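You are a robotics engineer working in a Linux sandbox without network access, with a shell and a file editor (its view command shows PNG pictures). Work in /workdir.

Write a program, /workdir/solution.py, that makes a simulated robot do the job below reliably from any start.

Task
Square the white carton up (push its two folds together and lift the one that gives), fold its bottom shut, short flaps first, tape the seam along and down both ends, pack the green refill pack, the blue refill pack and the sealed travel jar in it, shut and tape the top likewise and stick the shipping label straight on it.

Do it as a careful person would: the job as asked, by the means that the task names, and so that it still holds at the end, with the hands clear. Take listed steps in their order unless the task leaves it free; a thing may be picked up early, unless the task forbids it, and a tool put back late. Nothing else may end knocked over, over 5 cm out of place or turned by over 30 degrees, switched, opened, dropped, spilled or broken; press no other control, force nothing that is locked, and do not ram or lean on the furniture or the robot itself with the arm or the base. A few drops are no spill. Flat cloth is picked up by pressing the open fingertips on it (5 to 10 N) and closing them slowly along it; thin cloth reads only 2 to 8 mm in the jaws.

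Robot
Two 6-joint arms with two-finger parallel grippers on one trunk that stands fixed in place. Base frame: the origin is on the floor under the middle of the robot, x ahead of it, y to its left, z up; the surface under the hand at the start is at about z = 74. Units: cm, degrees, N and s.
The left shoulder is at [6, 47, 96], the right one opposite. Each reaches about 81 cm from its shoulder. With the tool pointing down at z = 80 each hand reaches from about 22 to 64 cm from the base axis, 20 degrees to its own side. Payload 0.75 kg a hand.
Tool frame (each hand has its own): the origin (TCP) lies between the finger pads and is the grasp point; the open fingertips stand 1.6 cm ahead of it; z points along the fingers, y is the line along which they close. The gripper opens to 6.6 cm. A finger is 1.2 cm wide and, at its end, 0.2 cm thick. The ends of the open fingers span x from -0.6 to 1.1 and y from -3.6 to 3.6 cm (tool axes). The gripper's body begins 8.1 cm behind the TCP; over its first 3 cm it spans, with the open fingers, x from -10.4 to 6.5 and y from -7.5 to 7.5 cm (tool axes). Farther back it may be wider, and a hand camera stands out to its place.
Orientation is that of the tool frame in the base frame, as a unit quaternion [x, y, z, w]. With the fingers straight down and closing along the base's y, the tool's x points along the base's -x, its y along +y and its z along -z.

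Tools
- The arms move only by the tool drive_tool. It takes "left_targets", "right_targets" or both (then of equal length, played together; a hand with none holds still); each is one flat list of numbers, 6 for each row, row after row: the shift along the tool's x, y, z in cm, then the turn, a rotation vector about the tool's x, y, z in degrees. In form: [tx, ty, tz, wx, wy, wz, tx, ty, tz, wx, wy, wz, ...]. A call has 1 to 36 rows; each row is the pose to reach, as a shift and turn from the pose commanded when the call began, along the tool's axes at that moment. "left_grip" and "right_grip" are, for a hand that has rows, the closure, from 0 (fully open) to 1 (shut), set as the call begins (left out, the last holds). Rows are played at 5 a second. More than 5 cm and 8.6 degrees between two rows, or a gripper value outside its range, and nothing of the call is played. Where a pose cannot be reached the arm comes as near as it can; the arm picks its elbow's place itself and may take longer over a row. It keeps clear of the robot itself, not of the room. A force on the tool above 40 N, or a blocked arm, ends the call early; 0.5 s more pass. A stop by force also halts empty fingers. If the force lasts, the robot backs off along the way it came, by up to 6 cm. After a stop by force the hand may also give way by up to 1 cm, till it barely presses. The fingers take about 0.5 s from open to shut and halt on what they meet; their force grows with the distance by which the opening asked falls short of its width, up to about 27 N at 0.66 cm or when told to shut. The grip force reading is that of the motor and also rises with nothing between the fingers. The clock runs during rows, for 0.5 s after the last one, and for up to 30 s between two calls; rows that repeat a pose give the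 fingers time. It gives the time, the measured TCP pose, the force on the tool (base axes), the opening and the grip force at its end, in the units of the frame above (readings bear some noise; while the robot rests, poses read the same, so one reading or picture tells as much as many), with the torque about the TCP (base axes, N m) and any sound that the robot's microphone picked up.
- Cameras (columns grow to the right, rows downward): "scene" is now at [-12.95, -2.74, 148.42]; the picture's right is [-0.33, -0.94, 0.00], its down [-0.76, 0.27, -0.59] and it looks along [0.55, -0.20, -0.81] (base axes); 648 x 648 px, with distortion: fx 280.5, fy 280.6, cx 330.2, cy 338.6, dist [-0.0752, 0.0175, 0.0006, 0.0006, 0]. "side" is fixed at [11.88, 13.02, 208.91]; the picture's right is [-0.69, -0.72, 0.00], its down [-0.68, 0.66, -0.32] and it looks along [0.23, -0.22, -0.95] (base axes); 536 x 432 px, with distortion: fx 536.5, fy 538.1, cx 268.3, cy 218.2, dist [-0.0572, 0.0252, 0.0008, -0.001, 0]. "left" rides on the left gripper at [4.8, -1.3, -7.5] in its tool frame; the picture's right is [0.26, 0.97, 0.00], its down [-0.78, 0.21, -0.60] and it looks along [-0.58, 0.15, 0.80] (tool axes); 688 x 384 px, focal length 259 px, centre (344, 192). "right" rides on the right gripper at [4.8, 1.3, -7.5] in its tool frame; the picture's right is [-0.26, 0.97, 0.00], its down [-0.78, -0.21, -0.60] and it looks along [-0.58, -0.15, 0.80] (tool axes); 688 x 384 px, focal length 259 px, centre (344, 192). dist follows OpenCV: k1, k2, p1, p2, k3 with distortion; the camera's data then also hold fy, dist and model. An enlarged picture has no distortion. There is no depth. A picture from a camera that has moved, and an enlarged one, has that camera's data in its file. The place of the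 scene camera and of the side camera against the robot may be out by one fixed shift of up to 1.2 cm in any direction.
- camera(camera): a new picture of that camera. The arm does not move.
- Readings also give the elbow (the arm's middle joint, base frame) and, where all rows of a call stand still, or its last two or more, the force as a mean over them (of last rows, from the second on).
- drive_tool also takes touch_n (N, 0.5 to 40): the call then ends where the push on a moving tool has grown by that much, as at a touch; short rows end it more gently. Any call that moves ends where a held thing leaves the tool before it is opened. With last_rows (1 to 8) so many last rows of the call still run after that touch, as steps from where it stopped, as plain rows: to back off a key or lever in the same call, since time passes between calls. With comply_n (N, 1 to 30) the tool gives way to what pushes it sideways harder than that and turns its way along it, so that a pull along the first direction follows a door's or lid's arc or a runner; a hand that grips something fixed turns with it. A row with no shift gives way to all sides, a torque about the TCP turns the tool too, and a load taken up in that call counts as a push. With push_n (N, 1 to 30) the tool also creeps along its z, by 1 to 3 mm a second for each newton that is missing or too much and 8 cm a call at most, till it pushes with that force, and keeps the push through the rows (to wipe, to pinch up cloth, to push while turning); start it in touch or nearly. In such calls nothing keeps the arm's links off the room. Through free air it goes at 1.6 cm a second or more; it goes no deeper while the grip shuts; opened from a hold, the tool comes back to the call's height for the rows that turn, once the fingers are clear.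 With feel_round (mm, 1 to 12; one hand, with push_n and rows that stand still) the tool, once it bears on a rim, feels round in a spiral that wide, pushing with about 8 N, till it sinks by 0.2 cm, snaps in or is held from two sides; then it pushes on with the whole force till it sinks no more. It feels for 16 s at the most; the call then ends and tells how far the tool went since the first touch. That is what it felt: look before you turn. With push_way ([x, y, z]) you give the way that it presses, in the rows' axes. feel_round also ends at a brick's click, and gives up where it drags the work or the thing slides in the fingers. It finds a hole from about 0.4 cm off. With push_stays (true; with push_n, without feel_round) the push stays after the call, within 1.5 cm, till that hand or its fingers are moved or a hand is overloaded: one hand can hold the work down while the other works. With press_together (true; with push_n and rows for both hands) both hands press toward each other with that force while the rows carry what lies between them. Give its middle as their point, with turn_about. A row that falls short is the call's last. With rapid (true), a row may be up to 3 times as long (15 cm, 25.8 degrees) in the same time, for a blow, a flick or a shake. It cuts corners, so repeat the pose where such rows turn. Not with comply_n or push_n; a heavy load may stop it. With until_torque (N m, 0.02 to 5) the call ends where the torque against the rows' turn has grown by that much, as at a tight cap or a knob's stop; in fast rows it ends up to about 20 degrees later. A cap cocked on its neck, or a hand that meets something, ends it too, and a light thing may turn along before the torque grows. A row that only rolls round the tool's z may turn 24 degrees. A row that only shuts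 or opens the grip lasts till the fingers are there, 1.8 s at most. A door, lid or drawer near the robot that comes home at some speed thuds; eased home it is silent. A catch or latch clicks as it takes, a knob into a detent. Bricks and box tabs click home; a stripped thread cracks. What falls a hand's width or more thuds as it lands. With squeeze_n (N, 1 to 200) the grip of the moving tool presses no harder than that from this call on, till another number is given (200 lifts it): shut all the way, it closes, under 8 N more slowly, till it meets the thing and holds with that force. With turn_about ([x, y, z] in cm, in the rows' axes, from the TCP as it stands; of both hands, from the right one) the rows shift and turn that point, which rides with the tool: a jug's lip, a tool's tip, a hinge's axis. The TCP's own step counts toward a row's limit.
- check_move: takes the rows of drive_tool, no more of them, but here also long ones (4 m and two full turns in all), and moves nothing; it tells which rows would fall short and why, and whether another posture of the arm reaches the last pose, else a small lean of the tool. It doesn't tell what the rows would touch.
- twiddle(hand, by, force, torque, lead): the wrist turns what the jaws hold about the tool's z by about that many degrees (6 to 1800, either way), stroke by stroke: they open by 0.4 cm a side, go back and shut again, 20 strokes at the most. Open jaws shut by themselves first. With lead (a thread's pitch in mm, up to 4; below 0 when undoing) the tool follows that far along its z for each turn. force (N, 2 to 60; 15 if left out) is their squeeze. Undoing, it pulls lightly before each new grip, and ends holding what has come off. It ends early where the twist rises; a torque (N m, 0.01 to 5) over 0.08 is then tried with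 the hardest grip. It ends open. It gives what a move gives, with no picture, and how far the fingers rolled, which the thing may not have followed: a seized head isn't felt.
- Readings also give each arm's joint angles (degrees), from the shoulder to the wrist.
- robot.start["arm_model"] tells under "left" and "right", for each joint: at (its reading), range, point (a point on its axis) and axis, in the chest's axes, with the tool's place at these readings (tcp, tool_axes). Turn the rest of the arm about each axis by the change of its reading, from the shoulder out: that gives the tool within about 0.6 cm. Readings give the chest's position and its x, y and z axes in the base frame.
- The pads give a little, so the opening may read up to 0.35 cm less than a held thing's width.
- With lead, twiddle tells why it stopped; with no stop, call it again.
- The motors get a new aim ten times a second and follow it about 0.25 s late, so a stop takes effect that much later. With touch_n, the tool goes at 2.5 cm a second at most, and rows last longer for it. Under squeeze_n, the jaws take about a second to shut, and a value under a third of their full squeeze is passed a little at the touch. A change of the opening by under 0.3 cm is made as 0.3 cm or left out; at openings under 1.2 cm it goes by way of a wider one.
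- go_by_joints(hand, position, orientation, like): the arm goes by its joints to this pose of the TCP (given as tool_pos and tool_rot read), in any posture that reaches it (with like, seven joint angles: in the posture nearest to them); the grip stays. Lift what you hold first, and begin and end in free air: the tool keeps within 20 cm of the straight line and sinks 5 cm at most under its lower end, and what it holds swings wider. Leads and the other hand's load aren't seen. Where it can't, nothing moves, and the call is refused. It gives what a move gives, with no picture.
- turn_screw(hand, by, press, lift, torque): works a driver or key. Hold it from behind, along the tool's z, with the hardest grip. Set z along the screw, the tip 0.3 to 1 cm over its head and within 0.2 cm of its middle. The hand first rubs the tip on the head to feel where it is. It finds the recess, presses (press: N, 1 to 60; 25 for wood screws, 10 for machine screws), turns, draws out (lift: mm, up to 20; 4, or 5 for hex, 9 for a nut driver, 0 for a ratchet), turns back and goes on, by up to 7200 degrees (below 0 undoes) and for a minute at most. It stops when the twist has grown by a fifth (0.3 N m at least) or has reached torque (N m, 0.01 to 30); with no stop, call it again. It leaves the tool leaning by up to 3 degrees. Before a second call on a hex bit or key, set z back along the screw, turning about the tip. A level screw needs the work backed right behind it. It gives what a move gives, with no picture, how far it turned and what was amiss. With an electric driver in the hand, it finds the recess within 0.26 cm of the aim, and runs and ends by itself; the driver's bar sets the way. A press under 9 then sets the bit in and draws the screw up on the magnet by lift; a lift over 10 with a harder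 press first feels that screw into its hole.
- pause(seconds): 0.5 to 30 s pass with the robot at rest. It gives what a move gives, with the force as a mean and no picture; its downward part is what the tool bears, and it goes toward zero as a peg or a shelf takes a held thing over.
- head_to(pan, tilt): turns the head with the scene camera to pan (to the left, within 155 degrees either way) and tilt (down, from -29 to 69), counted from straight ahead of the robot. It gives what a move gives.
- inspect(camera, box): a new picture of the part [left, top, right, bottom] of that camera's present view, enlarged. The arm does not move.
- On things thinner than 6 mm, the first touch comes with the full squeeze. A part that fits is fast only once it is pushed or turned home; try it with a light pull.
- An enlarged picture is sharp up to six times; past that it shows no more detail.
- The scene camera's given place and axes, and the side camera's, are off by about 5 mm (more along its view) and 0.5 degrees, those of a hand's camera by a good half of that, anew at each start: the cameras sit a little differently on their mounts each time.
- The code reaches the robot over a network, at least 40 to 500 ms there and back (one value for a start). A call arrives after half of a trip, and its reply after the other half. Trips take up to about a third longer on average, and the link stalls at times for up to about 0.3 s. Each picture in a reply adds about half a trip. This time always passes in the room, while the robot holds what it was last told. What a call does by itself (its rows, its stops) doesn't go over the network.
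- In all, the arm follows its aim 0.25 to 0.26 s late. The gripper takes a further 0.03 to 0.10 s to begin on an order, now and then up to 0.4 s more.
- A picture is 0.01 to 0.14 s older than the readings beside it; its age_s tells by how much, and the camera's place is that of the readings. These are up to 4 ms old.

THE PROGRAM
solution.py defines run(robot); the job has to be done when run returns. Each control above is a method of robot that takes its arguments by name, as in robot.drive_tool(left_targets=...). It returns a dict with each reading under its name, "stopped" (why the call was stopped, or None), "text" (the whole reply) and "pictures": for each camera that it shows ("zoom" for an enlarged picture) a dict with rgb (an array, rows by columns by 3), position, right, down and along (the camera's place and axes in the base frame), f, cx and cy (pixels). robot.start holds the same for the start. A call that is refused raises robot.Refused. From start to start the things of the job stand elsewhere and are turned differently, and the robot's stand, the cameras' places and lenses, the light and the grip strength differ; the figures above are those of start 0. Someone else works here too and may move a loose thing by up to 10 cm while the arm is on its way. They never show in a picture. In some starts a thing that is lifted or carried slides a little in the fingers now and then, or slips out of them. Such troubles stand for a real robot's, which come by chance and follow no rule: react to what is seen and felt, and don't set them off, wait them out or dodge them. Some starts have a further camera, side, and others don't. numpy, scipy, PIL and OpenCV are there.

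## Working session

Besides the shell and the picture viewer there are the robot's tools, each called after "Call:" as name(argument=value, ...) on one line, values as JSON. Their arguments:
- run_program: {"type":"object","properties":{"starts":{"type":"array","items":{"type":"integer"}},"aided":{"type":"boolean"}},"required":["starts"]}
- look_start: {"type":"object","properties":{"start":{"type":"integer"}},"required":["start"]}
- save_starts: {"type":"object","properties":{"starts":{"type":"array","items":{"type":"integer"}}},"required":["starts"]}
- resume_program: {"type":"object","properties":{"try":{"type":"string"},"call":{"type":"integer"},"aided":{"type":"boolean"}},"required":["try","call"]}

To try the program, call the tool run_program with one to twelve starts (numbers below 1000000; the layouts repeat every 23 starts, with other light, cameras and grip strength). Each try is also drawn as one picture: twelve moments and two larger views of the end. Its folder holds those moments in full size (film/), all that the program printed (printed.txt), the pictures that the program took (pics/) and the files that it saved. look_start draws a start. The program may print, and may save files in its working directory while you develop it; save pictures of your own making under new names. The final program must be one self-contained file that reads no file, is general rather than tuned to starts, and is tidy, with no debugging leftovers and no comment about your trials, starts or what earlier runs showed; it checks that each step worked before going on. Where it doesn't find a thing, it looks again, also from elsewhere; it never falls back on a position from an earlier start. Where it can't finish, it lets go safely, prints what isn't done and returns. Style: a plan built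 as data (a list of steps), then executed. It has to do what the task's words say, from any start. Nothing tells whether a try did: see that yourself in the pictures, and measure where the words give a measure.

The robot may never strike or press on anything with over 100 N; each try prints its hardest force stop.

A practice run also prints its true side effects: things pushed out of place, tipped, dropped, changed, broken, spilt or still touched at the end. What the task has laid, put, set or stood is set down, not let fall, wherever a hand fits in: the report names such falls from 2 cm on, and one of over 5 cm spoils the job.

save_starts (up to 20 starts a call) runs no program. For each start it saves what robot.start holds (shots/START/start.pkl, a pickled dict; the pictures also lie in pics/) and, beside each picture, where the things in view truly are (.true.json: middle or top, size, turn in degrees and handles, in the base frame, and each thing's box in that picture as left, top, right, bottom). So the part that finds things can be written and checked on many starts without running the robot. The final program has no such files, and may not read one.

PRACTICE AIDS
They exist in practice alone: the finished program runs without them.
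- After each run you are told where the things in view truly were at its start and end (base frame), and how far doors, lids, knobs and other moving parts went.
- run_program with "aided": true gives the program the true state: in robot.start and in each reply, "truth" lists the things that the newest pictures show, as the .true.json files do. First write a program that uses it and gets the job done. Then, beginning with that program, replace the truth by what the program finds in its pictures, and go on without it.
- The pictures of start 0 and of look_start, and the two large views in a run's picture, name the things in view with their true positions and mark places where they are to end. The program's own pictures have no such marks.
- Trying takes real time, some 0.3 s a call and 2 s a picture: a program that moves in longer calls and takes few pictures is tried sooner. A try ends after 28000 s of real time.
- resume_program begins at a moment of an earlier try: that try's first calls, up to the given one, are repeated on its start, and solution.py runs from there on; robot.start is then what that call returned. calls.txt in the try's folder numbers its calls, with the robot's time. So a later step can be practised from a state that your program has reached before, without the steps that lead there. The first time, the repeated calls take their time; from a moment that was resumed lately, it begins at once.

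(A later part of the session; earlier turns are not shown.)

```bash
cd /workdir; wc -l src/*.py; cat src/f_job.py | sed -n 1,380p
```

```text
   127 src/a_geo.py
   335 src/b_arm.py
   180 src/c_eye.py
   154 src/d_fit.py
   120 src/d_model.py
   307 src/e_sight.py
   152 src/e_ways.py
  1061 src/f_job.py
  2436 total
# ---------------------------------------------------------------- the job

class Job(Sight):
    """The steps of the job. `flat` is the frame of the lying carton, in the middle of the wall that it
    lies on; `top` is that of the standing one, in the middle of its upper end. In both, x runs along the
    long walls to the robot's right, y away from the robot and z up."""

    def __init__(self, robot):
        super().__init__(robot)
        self.left, self.right = self.driver.arms
        self.troubles = Trouble, robot.Refused, ValueError

    # ---- choosing places

    def clearance(self, poses, balls, skip=()):
        """The gap between a thing made of balls, at each pose, and the other things."""
        balls = placed(np.asarray(poses), balls)
        return np.min([box_gap(box, balls).min(-1) for box in [PLATFORM, *self.driver.boxes(skip)]], 0)

    def footing(self, poses, points):
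        """How far inside the table's front edge these points of a thing stay."""
        return carry(np.asarray(poses), points)[..., 0].min(-1) - self.edge

    def station(self, places, merit, moves, wish, now=None, skip=(), enough=1.2):
        """The place at which the arms have room for all moves, [(arm, ways)], as near as can be to a wish.

        merit(places) is the room that the carton itself has. If the place `now` has enough or nearly as much, it is kept.
        """
        def rated(places, floor):
            rating = merit(places)
            for arm, ways in moves:
                keep = rating > min(rating.max() - 6, floor)
                places, rating = places[keep], rating[keep]
                ways = places[:, None, None] @ np.asarray(ways)
                rating = np.minimum(rating, self.driver.merit(arm, ways, ['carton', *skip]).max(1))
            return places, np.minimum(rating, 2.5)

        places, rating = rated(places, -1)
        away = norm(spot(places) - spot(wish)) + 0.2 * norm(turn_of(inverse(wish) @ places))
        best = np.argmax(rating - 0.04 * away)
        self.margin = rating[best]
        if now is not None and (rated(now[None], -1)[1][0] > min(rating[best] - 0.8, enough)
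                                or strides(now, places[best], 1.6, 4) < 1):
            return now
        return places[best]

    def grid(self, z, ys, yaws):
        return np.array([level(x, y, z, yaw) for x, y, yaw in product(self.edge + np.arange(4, 21, 1.5), ys, yaws)])

    def clear_away(self, arm, up=6):
        """Lift a hand off what it touches, and park it."""
        self.driver.nudge(arm, up * Z)
        self.driver.park(arm)

    def lift_off(self, arm):
        """Raise a hand that presses, whose command lies well below it, till it is free."""
        height, slack = arm.pose[2, 3], -spot(arm.lag) * (X + Y)
        for _ in range(6):
            if arm.pose[2, 3] < height + 0.8:
                self.driver.nudge(arm, slack + 1.5 * Z, step=1, rest=2)
                arm.sent, slack = arm.resting, 0 * Z

    def press(self, arm, force, toward=0 * Z):
        """Press down, and go on doing so while the other hand works; `toward` is in the carton's axes."""
        self.driver.nudge(arm, self.top[:3, :3] @ toward, step=0.3, rest=8, push_stays=True, **arm.pushing(-Z, force))

    # ---- getting to know the place

    def survey(self):
        driver, calibration = self.driver, self.calibration
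        driver.blocks = {'unseen': [(shift(45, -15, 78), vec(40, 70, 6.5)), (shift(78, -20, 87), vec(20, 40, 14))]}
        for arm in driver.arms:
            driver.park(arm, OPEN)
        backdrop = self.eye.look(vec(50, -12, TABLE), 55)
        for arm in driver.arms:
            lags = []
            for pose in calibration.poses(arm, backdrop, 8):
                driver.travel(arm, pose)
                calibration.sight(arm)
                lags.append(arm.joints(arm.read) - arm.joints(arm.sent))
            arm.sag[1:3] = np.mean(lags, 0)[1:3]
            driver.park(arm)
        calibration.solve()
        if len(calibration.sightings) < 16 or np.median(norm(calibration.misses(calibration.errors))) > 0.2:
            raise Trouble('the fingertips were not seen well enough')
        self.see_all()
        for arm in driver.arms:
            ways = [[tool((x, y, TABLE + z), -Z, Y) for z in (5, -1)]
                    for x in self.edge + np.arange(6, 25, 2) for y in np.arange(-30 + 35 * (arm is self.left), 40, 3)]
            above, below = driver.choose(arm, ways, gap=0)
            driver.travel(arm, above, 0)
            driver.line(arm, shift(-3 * Z) @ above)
            if not driver.line(arm, shift(-1.5 * Z) @ below, step=0.3, touch_n=8):
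                if abs(carry(arm.pose, TIP)[2] - TABLE) < 1:
                    calibration.touches.append((arm, arm.read))
            self.clear_away(arm)
        calibration.solve()
        self.see_all()

    # ---- the goods

    def take(self, arm, name, grasp):
        """Pick one of the goods up; tells whether it is in the hand."""
        driver = self.driver
        driver.travel(arm, shift(8 * Z) @ self.goods[name] @ grasp, OPEN)
        if not self.see_item_from(arm, name):
            return False
        pose = self.goods[name] @ grasp
        driver.line(arm, [shift(5 * Z) @ pose, shift(2.2 * Z) @ pose], step=1.5)
        driver.settle(arm, shift(2.2 * Z) @ pose)
        driver.nudge(arm, -2.4 * Z, step=1)
        if abs(driver.grip(arm, 0) - 2 * GOODS[name][1] + 0.15) < 0.5:
            self.hold = inverse(arm.pose) @ self.goods[name]
            if driver.nudge(arm, 4 * Z, step=1):
                del driver.blocks[name]
                arm.thing, arm.load = name, placed(self.hold, box_balls(GOODS[name]))
                return True
        driver.line(arm, shift(4 * Z) @ arm.aim, OPEN, step=1)
        return False

    def let_go(self, arm):
        """Begin to rise while the jaws still hold, as the hand shifts aside when its joints turn round."""
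        self.driver.nudge(arm, (1 - spot(arm.lag)[2]) * Z, step=0.5)
        self.driver.grip(arm, OPEN)
        arm.unload()
        self.driver.nudge(arm, 4 * Z, step=1)

    def set_down(self, arm, place):
        """Stand the held one of the goods on the table."""
        driver, goal = self.driver, place @ inverse(self.hold)
        driver.travel(arm, shift(3 * Z) @ goal, upright=True, step=3)
        driver.line(arm, shift(-0.7 * Z) @ goal, step=0.6)
        self.set_item(arm.thing, place)
        self.let_go(arm)
        driver.nudge(arm, 3.5 * Z)

    def move_item(self, arm, name, spots):
        """Set one of the goods down on the first of these spots that suits the arm."""
        driver, start = self.driver, self.goods[name]
        grasps = holds(name)
        merit = driver.merit(arm, np.stack(np.broadcast_arrays(start @ grasps, spots[:, None] @ grasps), 2), [name])
        merit = np.minimum(merit, self.clearance(spots, box_balls(GOODS[name]), [name])[:, None] - 0.6)
        for k, g in zip(*np.unravel_index(np.argsort(-np.minimum(merit, 2.4).round(), None, 'stable'), merit.shape)):
            if merit[k, g] < 0:
                return False
            if arm.passes(shift(6 * Z) @ start @ grasps[g], shift(6 * Z) @ spots[k] @ grasps[g]):
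                break
        if self.take(arm, name, grasps[g]):
            self.set_down(arm, spots[k])
            if self.see_item_from(arm, name):
                return True
        driver.park(arm)
        self.see_item(name)
        return True

    def spots(self, name, xs, ys, yaws):
        return np.array([level(x, y, TABLE + GOODS[name][2], yaw) for y, x, yaw in product(ys, xs, yaws)])

    def aside(self, name, pose):
        """Whether one of the goods leaves room for the carton and the left hand; the tall jar has to stand far back."""
        x, y, _ = carry(pose, corners(GOODS[name])).min(0)
        return y > np.interp(x - self.edge, (15, 27), (22, 10)) and (name != 'jar' or x > self.edge + 20)

    def stow(self, name):
        """Stand one of the goods at the left."""
        spots = self.spots(name, np.arange(60, self.edge + 5, -1.5), np.arange(min(self.side_edge - 6, 38), 12, -2), (0, 180))
        spots = spots[[self.aside(name, place) for place in spots]]
        handy = self.driver.merit(self.left, (spots[:, None] @ packing_holds(name))[:, :, None], [name]).max(1) > 1
        return self.move_item(self.left, name, np.concatenate([spots[handy], spots[~handy]]))

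    def clear_goods(self):
        """Get the goods out of the way of the carton and the left hand."""
        for _ in range(9):
            waiting = [name for name, pose in self.goods.items() if not self.aside(name, pose)]
            waiting.sort(key=lambda name: -self.goods[name][1, 3])
            if not waiting:
                return self.driver.park(self.left)
            if not any(self.stow(name) for name in waiting):
                self.driver.park(self.left)
                xs = np.arange(45, self.edge + 7.5, -2.5)
                self.move_item(self.right, waiting[0], self.spots(waiting[0], xs, (8, 5, 2, -1), range(0, 360, 45)))
                self.driver.park(self.right)
        raise Trouble('the goods could not be moved out of the way')

    # ---- squaring the carton up

    def squaring_place(self):
        def merit(places):
            return np.minimum(self.clearance(places, np.r_[tube_balls((2, 45, 90)), placed(shift(-1.5 * X), tube_balls((115, 135)))], ['carton']),
                              self.footing(places, [(-END, -2, 0), (28, -2, 0)]))

        return self.station(self.grid(TABLE, np.arange(-30, -3), [heading(self.flat)]), merit, [
            (self.left, STOP), (self.right, [[at_fold(27.5, 0.8), at_fold(13, 15)]]),
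            (self.right, either([astride_fold(a) for a in (30, 90, 135)])), (self.right, either([DRAG])),
            (self.right, LIPS[:, None] @ [shift(0, 0, z) for z in (-6, 0)])], self.flat, self.flat)

    def clear_gun(self):
        """Draw the tape gun to the right if it leaves too little room for the carton."""
        self.see_gun()
        gun, places, margins = self.gun, [shift(-away * Y) @ self.gun for away in (0, 8, 16, 24) if away < 17 or self.gun[1, 3] > -48], []
        for place in places:
            self.set_gun(place)
            self.squaring_place()
            margins.append(min(self.margin, 0.4) - 0.15 * len(margins))
            if self.margin > 0.3:
                break
        self.set_gun(gun)
        self.drag_gun(places[np.argmax(margins)])

    def drag_flat(self):
        """Draw the flat carton to where both hands reach its folds."""
        driver, arm = self.driver, self.right
        for _ in range(5):
            self.see_lying()
            start, goal = self.flat, self.squaring_place()
            if goal is start:
                return
            if self.left.pose[2, 3] < TABLE + 10:
                self.clear_away(self.left)
            vias = between(start, goal, 0.5), shift((spot(goal) - spot(start)) * X) @ start
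            ways = [[between(a, b, s) for a, b in ((start, via), (via, goal)) for s in np.linspace(0, 1, 5)] for via in vias]
            way = np.array(max(ways, key=lambda way: min(2, self.clearance(way[2:], tube_balls([2]), ['carton']).min())))
            way = driver.choose(arm, either(way @ DRAG), ['carton'])
            driver.travel(arm, shift(5 * Z) @ way[0], OPEN)
            if not self.see_lying():
                driver.line(arm, way[0], step=0.8)
                driver.line(arm, way, step=1, push_n=7)
                driver.settle(arm, way[-1], 0.5, X + Y, push_n=7)
                driver.nudge(arm, 8 * Z)
                self.flat = goal
        raise Trouble('the flat carton could not be drawn into reach')

    def feel_table(self, arm, pose):
        """Touch the table at this pose; tells by how much the hand stands higher than it should there."""
        self.driver.line(arm, shift(1.2 * Z) @ pose, step=1.5)
        self.driver.line(arm, shift(-1.4 * Z) @ pose, step=0.3, touch_n=7)
        return np.clip(arm.pose[2, 3] - pose[2, 3], -0.5, 0.5)

    def open_folds(self, height):
        """Push the two folds together and lift the right one, which the fingertips meet at this height."""
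        driver, left, right = self.driver, self.left, self.right
        _, stop, back = driver.choose(left, self.flat @ STOP, ['carton'], 0)
        driver.travel(left, back, 0)
        driver.travel(right, self.flat @ at_fold(28, 4), 0)
        if self.see_lying((6, 6, 15)):
            return
        self.feel_table(left, stop)
        for way in 0 * X, 2.6 * self.flat[:3, 0]:
            driver.nudge(left, way, step=0.3, rest=4, push_stays=True, **left.pushing(-Z, 5))
        flat = self.flat @ shift(0, 0, self.feel_table(right, self.flat @ at_fold(27.5, 0.6)))
        driver.settle(right, flat @ at_fold(27.2, height), 0.1, Z)
        flat = shift(spot(right.lag) * Z) @ flat
        way = flat @ [at_fold(x, z) for x, z in ((27, height), (23.5, height), (22.5, 4.5), (22, 6), (21, 10))]
        driver.line(right, way[1:], step=0.5)
        if norm(carry(right.pose, TIP) - carry(left.pose, TIP)) < 36.6:
            arc = flat @ [at_fold(9.3 + 15 * cos(a), 15 * sin(a)) for a in (40, 55, 70, 82)]
            driver.line(right, arc, step=0.8, touch_n=22)
            driver.line(right, [*arc[-2::-1], flat @ at_fold(26, 8), flat @ at_fold(30, 9)], step=1.5)
            self.shear = 25
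        else:
            driver.line(right, [way[2], flat @ at_fold(25, 2), flat @ at_fold(28.5, 2)], step=0.8)
        self.see_lying((4, 4, 10), 24)

    def bend_over(self):
        """Push the walls on as far as they go, pressing down on them to keep the carton from sliding."""
        driver, left, right = self.driver, self.left, self.right
        flat, first = self.flat, self.shear
        keys = flat @ [astride_fold(a) for a in (first, 90, 135)]
        roll = inverse(keys[0]) @ driver.choose(right, either(keys), ['carton'])[0]

        def arc(angles, above):
            return flat @ shift(-1.2, 0, above) @ [astride_fold(a) for a in angles] @ roll

        driver.travel(right, flat @ shift(2.5, 0, 4.5) @ astride_fold(first) @ roll, OPEN)
        driver.line(right, flat @ shift(1.5, 0, 0.3) @ astride_fold(first) @ roll, step=1)
        driver.line(right, arc(np.linspace(first, max(first, 100), 7), 0.3), step=0.8)
        driver.line(right, right.aim, rest=6, push_stays=True, **right.pushing(-Z, 10))
        if carry(left.pose, TIP)[2] < TABLE + 3:
            driver.line(left, shift(3 * Z - 5 * flat[:3, 0]) @ left.aim)
            driver.park(left)
        way = arc(np.linspace(max(first, 100), 135, 5), 0)
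        driver.line(right, shift(spot(right.aim) - spot(way[0])) @ way[1:], step=0.6, rest=8, **right.pushing(-Z, 10))
        driver.line(right, [*arc((125, 110, 95), 1.5), *arc([85], 7)], step=1)
        self.shear = 85
        self.see_lying((6, 6, 25), 50)

    def square_up(self):
        """Open the flat carton, and bend its walls so far past the square that they spring back to it."""
        for height in (0.8, 0.95, 0.65, 0.8, 1.05, 0.7, 0.8, 0.9):
            if self.shear < 15:
                self.drag_flat()
                self.open_folds(height)
            if self.shear >= 15:
                self.bend_over()
            if self.shear > 76:
                return
        raise Trouble('the carton does not stay square')

    def stand_up(self):
        """Take the upper bottom flap and stand the carton on its top flaps."""
        driver, arm = self.driver, self.right
        self.see_lying()
        middle = self.flat @ shift(SIDE * cos(self.shear), 0, SIDE + CARD / 2)
        lips, hanging = (shift(SIDE * cos(self.shear), 0, -SIDE - CARD / 2) @ way[:, None] for way in (LIPS, HANGING_LIPS))
        upright = shift(-WALL * Z) @ spin(X, -90)
        handy = np.argsort(-np.minimum(driver.merit(arm, middle @ lips, ['carton']), 1), kind='stable')[:6]
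        goal = self.closing_place(ON_FLAPS, [(arm, [shift(z * Z) @ upright for z in (0, 7)] @ hanging[handy])])
        end = goal @ upright
        keys = [middle, shift(12 * Z) @ middle, shift(10 * Z) @ between(middle, end, 0.5)]
        before, *way = driver.choose(arm, np.hstack([middle @ lips @ shift(0, 0, -6), keys @ lips, shift(6 * Z) @ end @ hanging]), ['carton'])
        driver.travel(arm, before, 5.5)
        if self.see_lying():
            raise Trouble('the carton has moved')
        driver.line(arm, way[0], step=1.5)
        driver.grip(arm, 0)
        del driver.blocks['carton']
        driver.line(arm, way[1:], step=1.5, turn=5, rest=3)
        self.flaps, self.shear = np.zeros(4), 85
        self.set_standing(goal)
        driver.nudge(arm, -6 * Z, step=0.7)
        driver.grip(arm, 4.5)
        driver.line(arm, arm.aim @ shift(0, 0, -7))
        self.see_standing()
        if self.quality < 0.4:
            self.tell_stance()
        if not self.stands:
            raise Trouble('the carton does not stand')

    # ---- folding an end shut

    def standing_room(self, places):
        footing = self.footing(places, corners((END, SIDE, 0)))
        return np.minimum(self.clearance(places, box_balls((END, SIDE, 13.6), (0, 0, -6)), ['carton']) - 1,
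                          1 + np.maximum(footing, 0.35 * footing))

    def standing_place(self, z, moves, y, **options):
        places = self.grid(z, np.arange(-22, 7, 1.5), range(-120, -59, 5))
        return self.station(places, self.standing_room, moves, level(self.edge + 11, y, z, -90), **options)

    def set_right(self, place, has_moved):
        """Slide the standing carton till place(now) keeps it where it is."""
        for _ in range(3):
            goal = place(self.top)
            if goal is self.top:
                return
            self.slide_carton(goal, has_moved)

    def closing_place(self, z, moves=(), now=None):
        taping = [[gun_at(*key) for key in TAPING] + [spin(Z, -4) @ gun_at(*TAPING[-2])]] @ gun_hold(PITCH)
        return self.standing_place(z, [
            (self.left, [shift(0, 0, 0), shift(0, -0.7, -SINK)] @ SEAM[:, [0, -1]]), (self.right, taping),
            (self.left, NEAR_FLAP[:, [0, -1]]),
            (self.left, short_flap(-1)[:, [0, -1]]), (self.right, short_flap(1)[:, [0, -1]]),
            (self.right, far_flap(self.spread)[:, [0, -1]]), (self.left, LEFT_STOP[:, [0, -1]]), *moves], -13, now=now, skip=['gun'])

    def fold_short_flaps(self):
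        """Fold each against the other hand and pinch it to its wall; so held, the carton is set right."""
        driver, left, right = self.driver, self.left, self.right
        goal = self.closing_place(self.top[2, 3])
        for _ in range(5):
            ways = {}
            for arm, flare in zip(driver.arms, FLAP * np.maximum(-sin(self.flaps), 0)):
                own = short_flap(-arm.side, flare)
                ways[arm] = driver.choose(arm, np.hstack([self.top @ own, goal @ own[:, [-1, -2, 0]]]), ['carton'])
                driver.travel(arm, ways[arm][0], OPEN)
            if self.see_standing(give=(12, 12, 0, 0)):
                continue
            driver.line(left, [ways[left][1], self.top @ shift(1.7, 0, -4) @ inverse(self.top) @ ways[left][1]], step=1.2)
            for arm in right, left:
                driver.line(arm, ways[arm][1:7], step=0.9)
                driver.line(arm, ways[arm][7], 0.3, step=0.9, rest=5)
            driver.lines({arm: shift(0.8 * Z) @ way[7:9] for arm, way in ways.items()}, step=1, turn=3)
            driver.lines({arm: arm.lag @ way[8] for arm, way in ways.items()}, step=1, rest=3)
            driver.lines({arm: [way[9], shift(13 * Z) @ way[9]] for arm, way in ways.items()},
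                         dict.fromkeys(ways, OPEN), step=1.5)
            self.flaps[:2], self.shear, self.top = 100, 90, goal
            self.see_standing((8, 8, 25), (105, 105, 15, 0))
            if self.flaps[:2].min() > 89:
                return
        raise Trouble('the short flaps do not stay shut')
```

```bash
cd /workdir; sed -n 380,760p src/f_job.py
```

```text
        raise Trouble('the short flaps do not stay shut')

    def slanted_way(self, ways, sink=0):
        """The flattest of the left hand's ways that keeps its camera off the robot, with its command sunk so far."""
        ways = self.top @ ways
        room = self.driver.room(self.left, shift(-sink * Z) @ ways[:, -1], gap=0)[:, :len(BODY)].min(1)
        merit = np.minimum(room, 0.8) + np.minimum(self.left.ease(ways).min(1) + 0.5, 0)
        return ways[np.argmax(merit > merit.max() - 0.2)]

    def fold_long_flaps(self):
        """Fold each against the other hand; the right one holds the far flap down."""
        driver, left, right = self.driver, self.left, self.right
        far = driver.choose(right, self.top @ far_flap(self.spread), ['carton'])
        driver.travel(left, self.top @ NEAR_FLAP[0, 0], 0)
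        driver.travel(right, far[0], OPEN)
        stop = self.top @ NEAR_STOP[[0] * (len(far) - 6) + [0, 1, 2, 3, 4]]
        driver.lines({left: stop, right: far[1:]}, step=0.9)
        self.press(right, 12, -0.6 * Y)
        driver.line(left, self.top @ NEAR_FLAP[0, 0])
        self.flaps[3] = 88
        self.see_standing((4, 4, 15), (0, 0, 20, 60))
        for _ in range(3):
            near, seam, bent = self.slanted_way(NEAR_FLAP), self.slanted_way(SEAM, SINK), self.flaps[2] > 30
            driver.line(left, near[:2])
            driver.line(left, near[2:], step=0.4)
            driver.line(left, [near[3], seam[0]], step=1.5)
            self.flaps[2] = 35
            self.see_standing((4, 4, 15), (0, 0, 0 if bent else 40, 0))
            if self.flaps[2] > 25:
                return
            driver.line(left, [shift(6 * Z) @ near[2], shift(5 * Z) @ near[0], near[0]])
            self.see_standing((4, 4, 15), (0, 0, 60, 0))
        raise Trouble('the near flap does not fold')

    def shut_long_flaps(self):
        """Fold them unless tape holds them already; then the left hand lies across the seam and holds both."""
        driver, left, right = self.driver, self.left, self.right
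        taped = self.flaps[2:].min() > 80
        self.set_right(lambda now: self.closing_place(now[2, 3], now=now), self.see_carton if taped else self.follow_standing)
        if taped:
            driver.travel(left, self.slanted_way(SEAM, SINK)[0], 0)
        else:
            self.fold_long_flaps()
        seam = self.slanted_way(SEAM, SINK)
        driver.line(left, seam[0])
        driver.settle(left, seam[0], 0.3)
        driver.line(left, left.lag @ seam[1:], step=0.8)
        self.press(left, 16)
        driver.nudge(right, 10 * Z + 3 * self.top[:3, 0])
        self.flaps[2] = 88
        self.set_standing(self.top)
        driver.park(right)
        if taped:
            self.see_seam()
        else:
            self.see_standing((3, 3, 10), (0, 0, 0, 0))
        _, across, height = carry(inverse(self.top) @ left.pose, TIP)
        if across < 0.7 or abs(height - 0.5) > 1:
            raise Trouble('the long flaps are not shut')

    # ---- taping

    def grip_gun(self):
        driver, arm = self.driver, self.right
        grips = np.array([gun_hold(tilt - 90) for tilt in (10, 25, 0, 35, -15, -30)])
        for _ in range(5):
            self.see_gun()
            grip = inverse(self.gun) @ driver.choose(arm, np.stack([shift(z * Z) @ self.gun @ grips for z in (0, 9)], 1), ['gun'])[0]
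            driver.travel(arm, shift(9 * Z) @ self.gun @ grip, 5)
            if self.see_gun_from(arm):
                driver.line(arm, [shift(z * Z) @ self.gun @ grip for z in (6, 3.5)], step=1.5)
                driver.settle(arm, shift(3.5 * Z) @ self.gun @ grip)
                driver.nudge(arm, -2.6 * Z, step=1)
                if abs(driver.grip(arm, 0) - 2.2) < 0.5:
                    return
                driver.line(arm, shift(7 * Z) @ arm.aim, 5)
            driver.park(arm)
        raise Trouble('the tape gun could not be gripped')

    def release_gun(self, place):
        """Let go of the gun, which should lie at this place, and look at it."""
        self.driver.grip(self.right, 5.5)
        self.right.unload()
        self.set_gun(place)
        self.clear_away(self.right, 9)
        self.see_gun()

    def drag_gun(self, place):
        """Draw the lying gun to this place by its handle, unless it lies there."""
        for tries_left in 2, 1, 0:
            if strides(place, self.gun, 3, 15) < 1:
                return
            if tries_left:
                self.grip_gun()
                self.driver.line(self.right, shift(0.5 * Z) @ place @ inverse(self.gun) @ self.right.aim, step=1, turn=3, rest=3)
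                self.release_gun(place)
        raise Trouble('the tape gun does not get to its place')

    def airing_place(self):
        """Where the gun can hang, nose down, while the hand swings about its handle."""
        places = np.array([level(x, y, z, yaw) @ spin(Y, 90) @ shift(-GUN_GRIP)
                           for x, y, z, yaw in product(range(30, 55, 4), range(-62, -9, 4), (106, 110, 115), (0, -20, 20))])
        merit = self.driver.merit(self.right, places[:, None] @ [gun_hold(pitch) for pitch in (-5, 20, 45, 68)], ['gun'])
        merit = np.minimum(merit, self.clearance(places, GUN_BALLS, ['gun']) - 5)
        return places[np.argmax(np.minimum(merit, 3) - 0.02 * norm(spot(places) - spot(self.gun)))]

    def take_gun(self):
        """Lift the gun till it hangs, and swing the hand on round to the side of its steel plate."""
        driver, arm = self.driver, self.right
        self.grip_gun()
        del driver.blocks['gun']
        place, swing, arm.thing = self.airing_place(), PITCH + 28, 'gun'
        start, end = arm.aim, place @ gun_hold(20)
        self.set_hold(inverse(end) @ place)
        driver.line(arm, [shift(9 * Z) @ start, shift(0, 0, 103 - between(start, end, 0.5)[2, 3]) @ between(start, end, 0.5), end], step=1.5, turn=4)
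        for tries_left in 2, 1, 0:
            driver.line(arm, [place @ gun_hold(pitch) for pitch in (35, swing)], turn=4, rest=3)
            driver.line(arm, place @ gun_hold(PITCH), turn=4, rest=3)
            self.set_hold(inverse(shift(-1, 0, 0.5) @ gun_hold(PITCH)))
            driver.travel(arm, self.gun_way((19, 4, 35))[0], upright=True, step=3, turn=5)
            driver.line(arm, arm.aim, rest=2)
            self.see_held_gun(1.5)
            swing += PITCH - self.pitch
            if self.pitch > PITCH - 8 or not tries_left or arm.ease(place @ gun_hold(swing)) < -1:
                return
            driver.travel(arm, place @ gun_hold(PITCH), upright=True, step=3, turn=5)

    @property
    def pitch(self):
        """The angle between the fingers and the held gun's handle."""
        return atan(self.hold[2, 2], self.hold[2, 0])

    def gun_way(self, *keys):
        """The hand's poses for these places and leans of the gun."""
        return self.top @ [gun_at(*key) for key in keys] @ inverse(self.hold)

    def gun_miss(self, key):
        """How far the roller is from where it should be, in the carton's axes."""
        return vec(key[0], 0, key[1]) - spot(inverse(self.top) @ self.right.pose @ self.hold)

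    def lead_gun(self, keys, free, **options):
        """Lead the roller through these keys, making up for the arm's lag along the `free` axes."""
        for key in keys:
            self.driver.line(self.right, shift(self.top[:3, :3] @ self.trim) @ self.gun_way(key), **{'step': 0.7, 'turn': 3, **options})
            self.trim += np.clip(self.gun_miss(key), -1.2, 1.2) * free

    def see_roller(self):
        """Where the roller is, in the carton's axes; the next keys are counted from there."""
        self.see_held_gun(0.4)
        aimed, roller = spot(inverse(self.top) @ [self.right.aim, self.right.pose] @ self.hold)
        self.trim = aimed - roller
        return roller

    def take_drift(self, hold):
        """Go on with this hold, but with the roller as far across the seam as it was last seen."""
        pose, across = self.right.pose, self.top[:3, 1]
        self.set_hold(inverse(pose) @ shift(across * (spot(pose @ self.hold - pose @ hold) @ across)) @ pose @ hold)

    def see_drift(self):
        """Where the roller is while the gun bends in the jaws; only its drift across the seam is made up for."""
        hold, trim = self.hold, self.trim
        roller = self.see_roller()
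        self.take_drift(hold)
        self.trim = trim * (X + Z) + self.trim * Y
        return roller

    def centre_roller(self, key):
        """Bring the roller to this key in free air, right over the seam."""
        for _ in range(4):
            self.lead_gun([key, key], X + Y + Z, step=1, rest=2)
            self.see_roller()
            if norm(self.gun_miss(key) / vec(0.6, 0.35, 0.8)) < 1:
                break
        if norm(self.gun_miss(key)) > 1.4:
            raise Trouble('the roller does not get to its place')
        self.unloaded = self.hold

    def reach_wall(self):
        """Carry the gun over the left hand to the left end wall."""
        way = self.gun_way((14, 15, 38), (-9, 15.5, 40), (-15.5, 9, 35), (-16, 2, 26), (-15.5, 0.5, 18))
        self.driver.line(self.right, way, step=2.5, turn=4, rest=3)
        for key in (-15, -3, 17), (-14.5, -6.5, 14):
            self.see_roller()
            self.lead_gun([key], X + Y + Z, step=1.5, rest=2)
        self.centre_roller((-13.7, -6.5, 14))

    def tape_left_wall(self):
        """Lean the roller on the wall, as hard as the gun bears in the jaws, and roll up it onto the top."""
        for reach in -7, -6, -5.5:
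            self.driver.heard = ''
            self.lead_gun([(x, -6.3, 14 + 1.4 * (-13.5 - x)) for x in np.linspace(-12, reach, 6)], Y)
            for z, lean in (-5.5, 6), (-4, 9), (-2.5, 13):
                self.see_drift()
                self.lead_gun([(reach, z, lean)], Y + Z, step=0.5)
            if 'rip' in self.driver.heard:
                break
            self.take_drift(self.unloaded)
            self.lead_gun([(-14.5, -3, 14)], Y)
            self.centre_roller((-13.7, -5.8, 14))
        else:
            raise Trouble('the tape does not take on the end wall')
        self.see_drift()
        self.lead_gun([(-7, -1, 17), (-7, 0, 18)], Y + Z, step=0.5)
        for z in 0.8, 1.3, 1.7, 2.1, 2.5:
            self.lead_gun([(-7, z, 18)], Y, step=0.25, rest=3)
            if self.see_drift()[0] > -9.6:
                return
        raise Trouble('the roller does not get onto the carton')

    def see_pressed_roller(self):
        """Where the roller is that presses on the top; its known height there tells how far it is from the camera."""
        roller = self.see_roller()
        ray = roller - carry(inverse(self.top), self.eye.whole.eye)
        mend = ray * (ROLLER - roller[2]) / ray[2] * (abs(roller[0]) < 10 and abs(roller[2] - ROLLER) < 1.2)
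        in_gun = shift(self.top[:3, :3] @ mend @ (self.right.pose @ self.hold)[:3, :3])
        self.unloaded = self.unloaded @ in_gun
        self.set_hold(self.hold @ in_gun)
        return roller + mend

    def roll(self, xs):
        """Press the roller on the top and roll it along the seam, as long as it stays on the carton."""
        right = self.right
        for x in xs:
            self.trim[2] = spot(right.aim @ self.hold)[2] - self.top[2, 3] - ROLLER
            self.lead_gun([(x, ROLLER, lean_at(x))], X + Y, rest=2, **right.pushing(-Z, 11))
            if self.gun_miss((x, ROLLER))[2] > 1.5:
                return

    def lift_roller(self):
        self.driver.nudge(self.right, 3 * Z, step=0.7)
        self.take_drift(self.unloaded)
        self.trim *= Y
        x = spot(inverse(self.top) @ self.right.pose @ self.hold)[0]
        self.lead_gun([(x, 2.8, lean_at(x))], X + Y + Z)

    def tape_top(self):
        """Roll along the seam; where the roller has strayed or the tape has not followed, set it down anew."""
        driver, left, right = self.driver, self.left, self.right
        holding, first = True, -9.3
        self.press(right, 11, 0.9 * X)
        for _ in range(14):
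            laid, (x, across, z) = self.see_seam(), self.see_pressed_roller()
            if laid > 8 and x > 9.6 and z > -0.5:
                return
            if laid < x - 3.2 or abs(across) > 0.65 or z < -0.5:
                first += 0.4 * (z < -0.5)
                start = max(laid - 0.5, first) if laid < x - 3.2 else np.clip(x - 0.5, -8.3, 8.5)
                x = max(start, -8.3)
                self.lift_roller()
                self.centre_roller((x, 2.6, lean_at(x)))
                self.lead_gun([(x, 1.2, lean_at(x))], Y, step=0.4)
                self.press(right, 11, 0.9 * X)
                self.see_pressed_roller()
                self.roll([start, start + 1, start + 2][:2 if holding else 3])
            elif holding:
                self.press(right, 11)
                self.lift_off(left)
                way = [shift(self.top[:3, :3] @ move) @ left.aim for move in ((0.5, -2, 0.8), (1, -10, 3.5))]
                holding = not driver.line(left, [*way, self.top @ shift(0, -6, 4) @ NEAR_FLAP[0, 0]], step=1.2)
            else:
                self.roll(np.linspace(x, 10.3 if x > 3 else x + 6, 5)[1:])
        raise Trouble('the tape does not take on the seam')

    def roll_on_wall(self, keys):
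        """Press the roller on the right end wall, and lead it through these heights and leans."""
        right = self.right
        for z, lean in keys:
            self.trim[0] = spot(inverse(self.top) @ right.aim @ self.hold)[0] - 13
            self.lead_gun([(13, z, lean)], Y + Z, step=0.5, rest=2, **right.pushing(-self.top[:3, 0], 8))

    def roll_down(self, start):
        """Set the roller on the right end wall at this height, and roll it down; tells whether it has stayed on the wall."""
        right = self.right
        self.centre_roller((14.2, start, 85))
        self.lead_gun([(13.3, start, 85), (12.5, start + 0.2, 85)], Y)
        self.driver.nudge(right, 0.8 * Z, step=0.15, rest=3, **right.pushing(-self.top[:3, 0], 8))
        for depths in (start - 0.1, start + 0.6), (-3, -4.5), (-5.8, -7):
            x, _, z = self.see_roller()
            if x < 11.6 or z > -0.8:
                self.take_drift(self.unloaded)
                self.trim *= Y
                self.lead_gun([(x + 1.5, max(z, 0) + 1, 85), (15, 1, 85), (15, -1, 85)], X + Y + Z)
                return False
            self.roll_on_wall([(z, 85) for z in depths])
        return True

    def tape_right_wall(self):
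        """Roll down the wall against the left hand, and tip the blade onto the tape."""
        driver, left, right = self.driver, self.left, self.right
        stop = driver.choose(left, self.top @ LEFT_STOP, ['carton'])
        driver.travel(left, stop[0], OPEN)
        driver.settle(left, stop[0], 0.3)
        driver.line(left, left.lag @ stop[1:], step=0.8)
        self.press(left, 12, 0.5 * X)
        self.take_drift(self.unloaded)
        self.trim *= Y
        self.lead_gun([(11.3, 1.5, 38), (12.7, 1.7, 45)], Y)
        self.see_roller()
        self.lead_gun([(14.2, 1.2, 65), (14.5, -1, 85)], X + Y + Z)
        self.see_taped((3, 3, 10))
        if not any(self.roll_down(start) for start in (-2.4, -3.2, -3.6)):
            raise Trouble('the roller does not bear on the end wall')
        for lean in 70, 55, 47, 42, 37, 32:
            driver.heard = ''
            self.roll_on_wall([(-7, lean)])
            if 'snap' in driver.heard and lean < 55:
                break
        self.trim *= Y + Z
        self.lead_gun([(16, -6.5, 45), (20, -2, 35)], Y)
        driver.line(left, [shift(-1.5 * self.top[:3, 0] + 5 * Z) @ left.aim, shift(4 * Z) @ stop[0]])
        driver.park(left)

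    def put_gun_back(self):
        """Set its nose on the table and lay it down, while it turns in the jaws."""
        driver, arm = self.driver, self.right
        self.see_held_gun(0.4)
        hand, home = inverse(self.hold), self.gun_home
        way = driver.choose(arm, [[home @ spin(Y, rise, (1.4, 0, -GUN_HEIGHT)) @ shift(spot(hand) - GUN_GRIP) @ gun_hold(pitch)
                                   for rise, pitch in zip(np.linspace(66, 0, 7), np.linspace(self.pitch, tilt - 90, 7))]
                                  for tilt in (20, 10, 30)], ['gun'])
        driver.travel(arm, shift(5 * Z) @ way[0], upright=True, step=3, turn=5)
        driver.line(arm, [*way[:-1], shift(0.4 * Z) @ way[-1]], step=1, turn=4, rest=3)
        self.release_gun(home)
        self.drag_gun(home)

    def check_tape(self):
        """Look at the seam from above, and at each end wall with a hand."""
        driver = self.driver
        self.see_taped()
        laid, depths = self.see_seam(), []
        for arm in driver.arms:
            driver.travel(arm, driver.choose(arm, self.top @ wall_view(-arm.side))[0], OPEN)
            depths.append(self.see_wall_tape(arm))
            driver.park(arm)
        if laid < 10 or min(depths) < 3:
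            raise Trouble('the tape does not run along the seam and down both ends')

    # ---- packing

    def packing_place(self, now=None, moves=()):
        return self.standing_place(ON_BOTTOM, [
            (self.left, [[packed(name, end, z) @ packing_holds(name)[0] for name, end, z in (
                ('blue pack', -1, 0), ('blue pack', -1, 12), ('jar', 0, 22), ('blue pack', 1, 0))]]),
            (self.left, NEAR_PINCH), (self.right, FLARE[:, [0, -1]]), *moves], -3, now=now, enough=-0.6)

    def rolling_ways(self, goal):
        """The hands' ways that roll the carton over to this place clear of all else, and how high they lift it."""
        tops = [between(self.top, shift(0, 0, ON_FLAPS - ON_BOTTOM) @ goal, share) for share in (0, 0, 0, 0.3, 0.7, 1, 1, 1)]
        carton, options = box_balls((END, SIDE, 9.8), (0, 0, -0.8)), []
        for lift, way in product((6, 8, 10), (1, -1)):
            axes = tops @ rolling(way, lift)
            swept = [between(a, b, share) for a, b in zip(axes[2:5], axes[3:6]) for share in np.linspace(0, 1, 7)]
            ways = {arm: axes @ end_press(-arm.side) for arm in self.driver.arms}
            reach = min(self.driver.merit(arm, ways[arm], ['carton'], 4).max() for arm in ways)
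            options.append((min(reach, self.clearance(swept, carton, ['carton']).min() - 3, 2) - lift / 10, ways, lift))
        _, ways, lift = max(options, key=lambda option: option[0])
        return {arm: self.driver.choose(arm, ways[arm], ['carton'], 4) for arm in ways}, lift + 0.4

    def turn_over(self):
        """Take the carton by its end walls between both hands, and roll it onto its bottom where it can be packed."""
        driver = self.driver
        if self.top[2, 3] < ON_BOTTOM + 1:
            return self.see_standing()
        letting_go = shift(0, 0, ON_FLAPS - ON_BOTTOM) @ rolling(1, 0)
        goal = self.packing_place(moves=[(arm, (letting_go @ end_press(-arm.side))[:, -2:]) for arm in driver.arms])
        for _ in range(4):
            self.see_taped()
            ways, height = self.rolling_ways(goal)
            for arm, way in ways.items():
                driver.travel(arm, way[0], 4)
                driver.settle(arm, way[0], 0.3)
            if not self.see_taped():
                break
        driver.lines({arm: way[1] for arm, way in ways.items()}, step=0.8, rest=3)
        driver.lines({arm: way[2:-2] for arm, way in ways.items()}, step=1, turn=5, rest=3)
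        hover = goal @ shift(0, 0, height + 3 - WALL)
        for _ in range(3):
            seen = self.see_carried(hover)
            if self.quality < 0.3 or strides(seen, hover, 1, 4) < 1:
                break
            mends = [hover @ spin(X, share * turn_of(inverse(hover) @ seen)[0]) @ inverse(seen) for share in (0, 0.3, 0.6, 1)]
```

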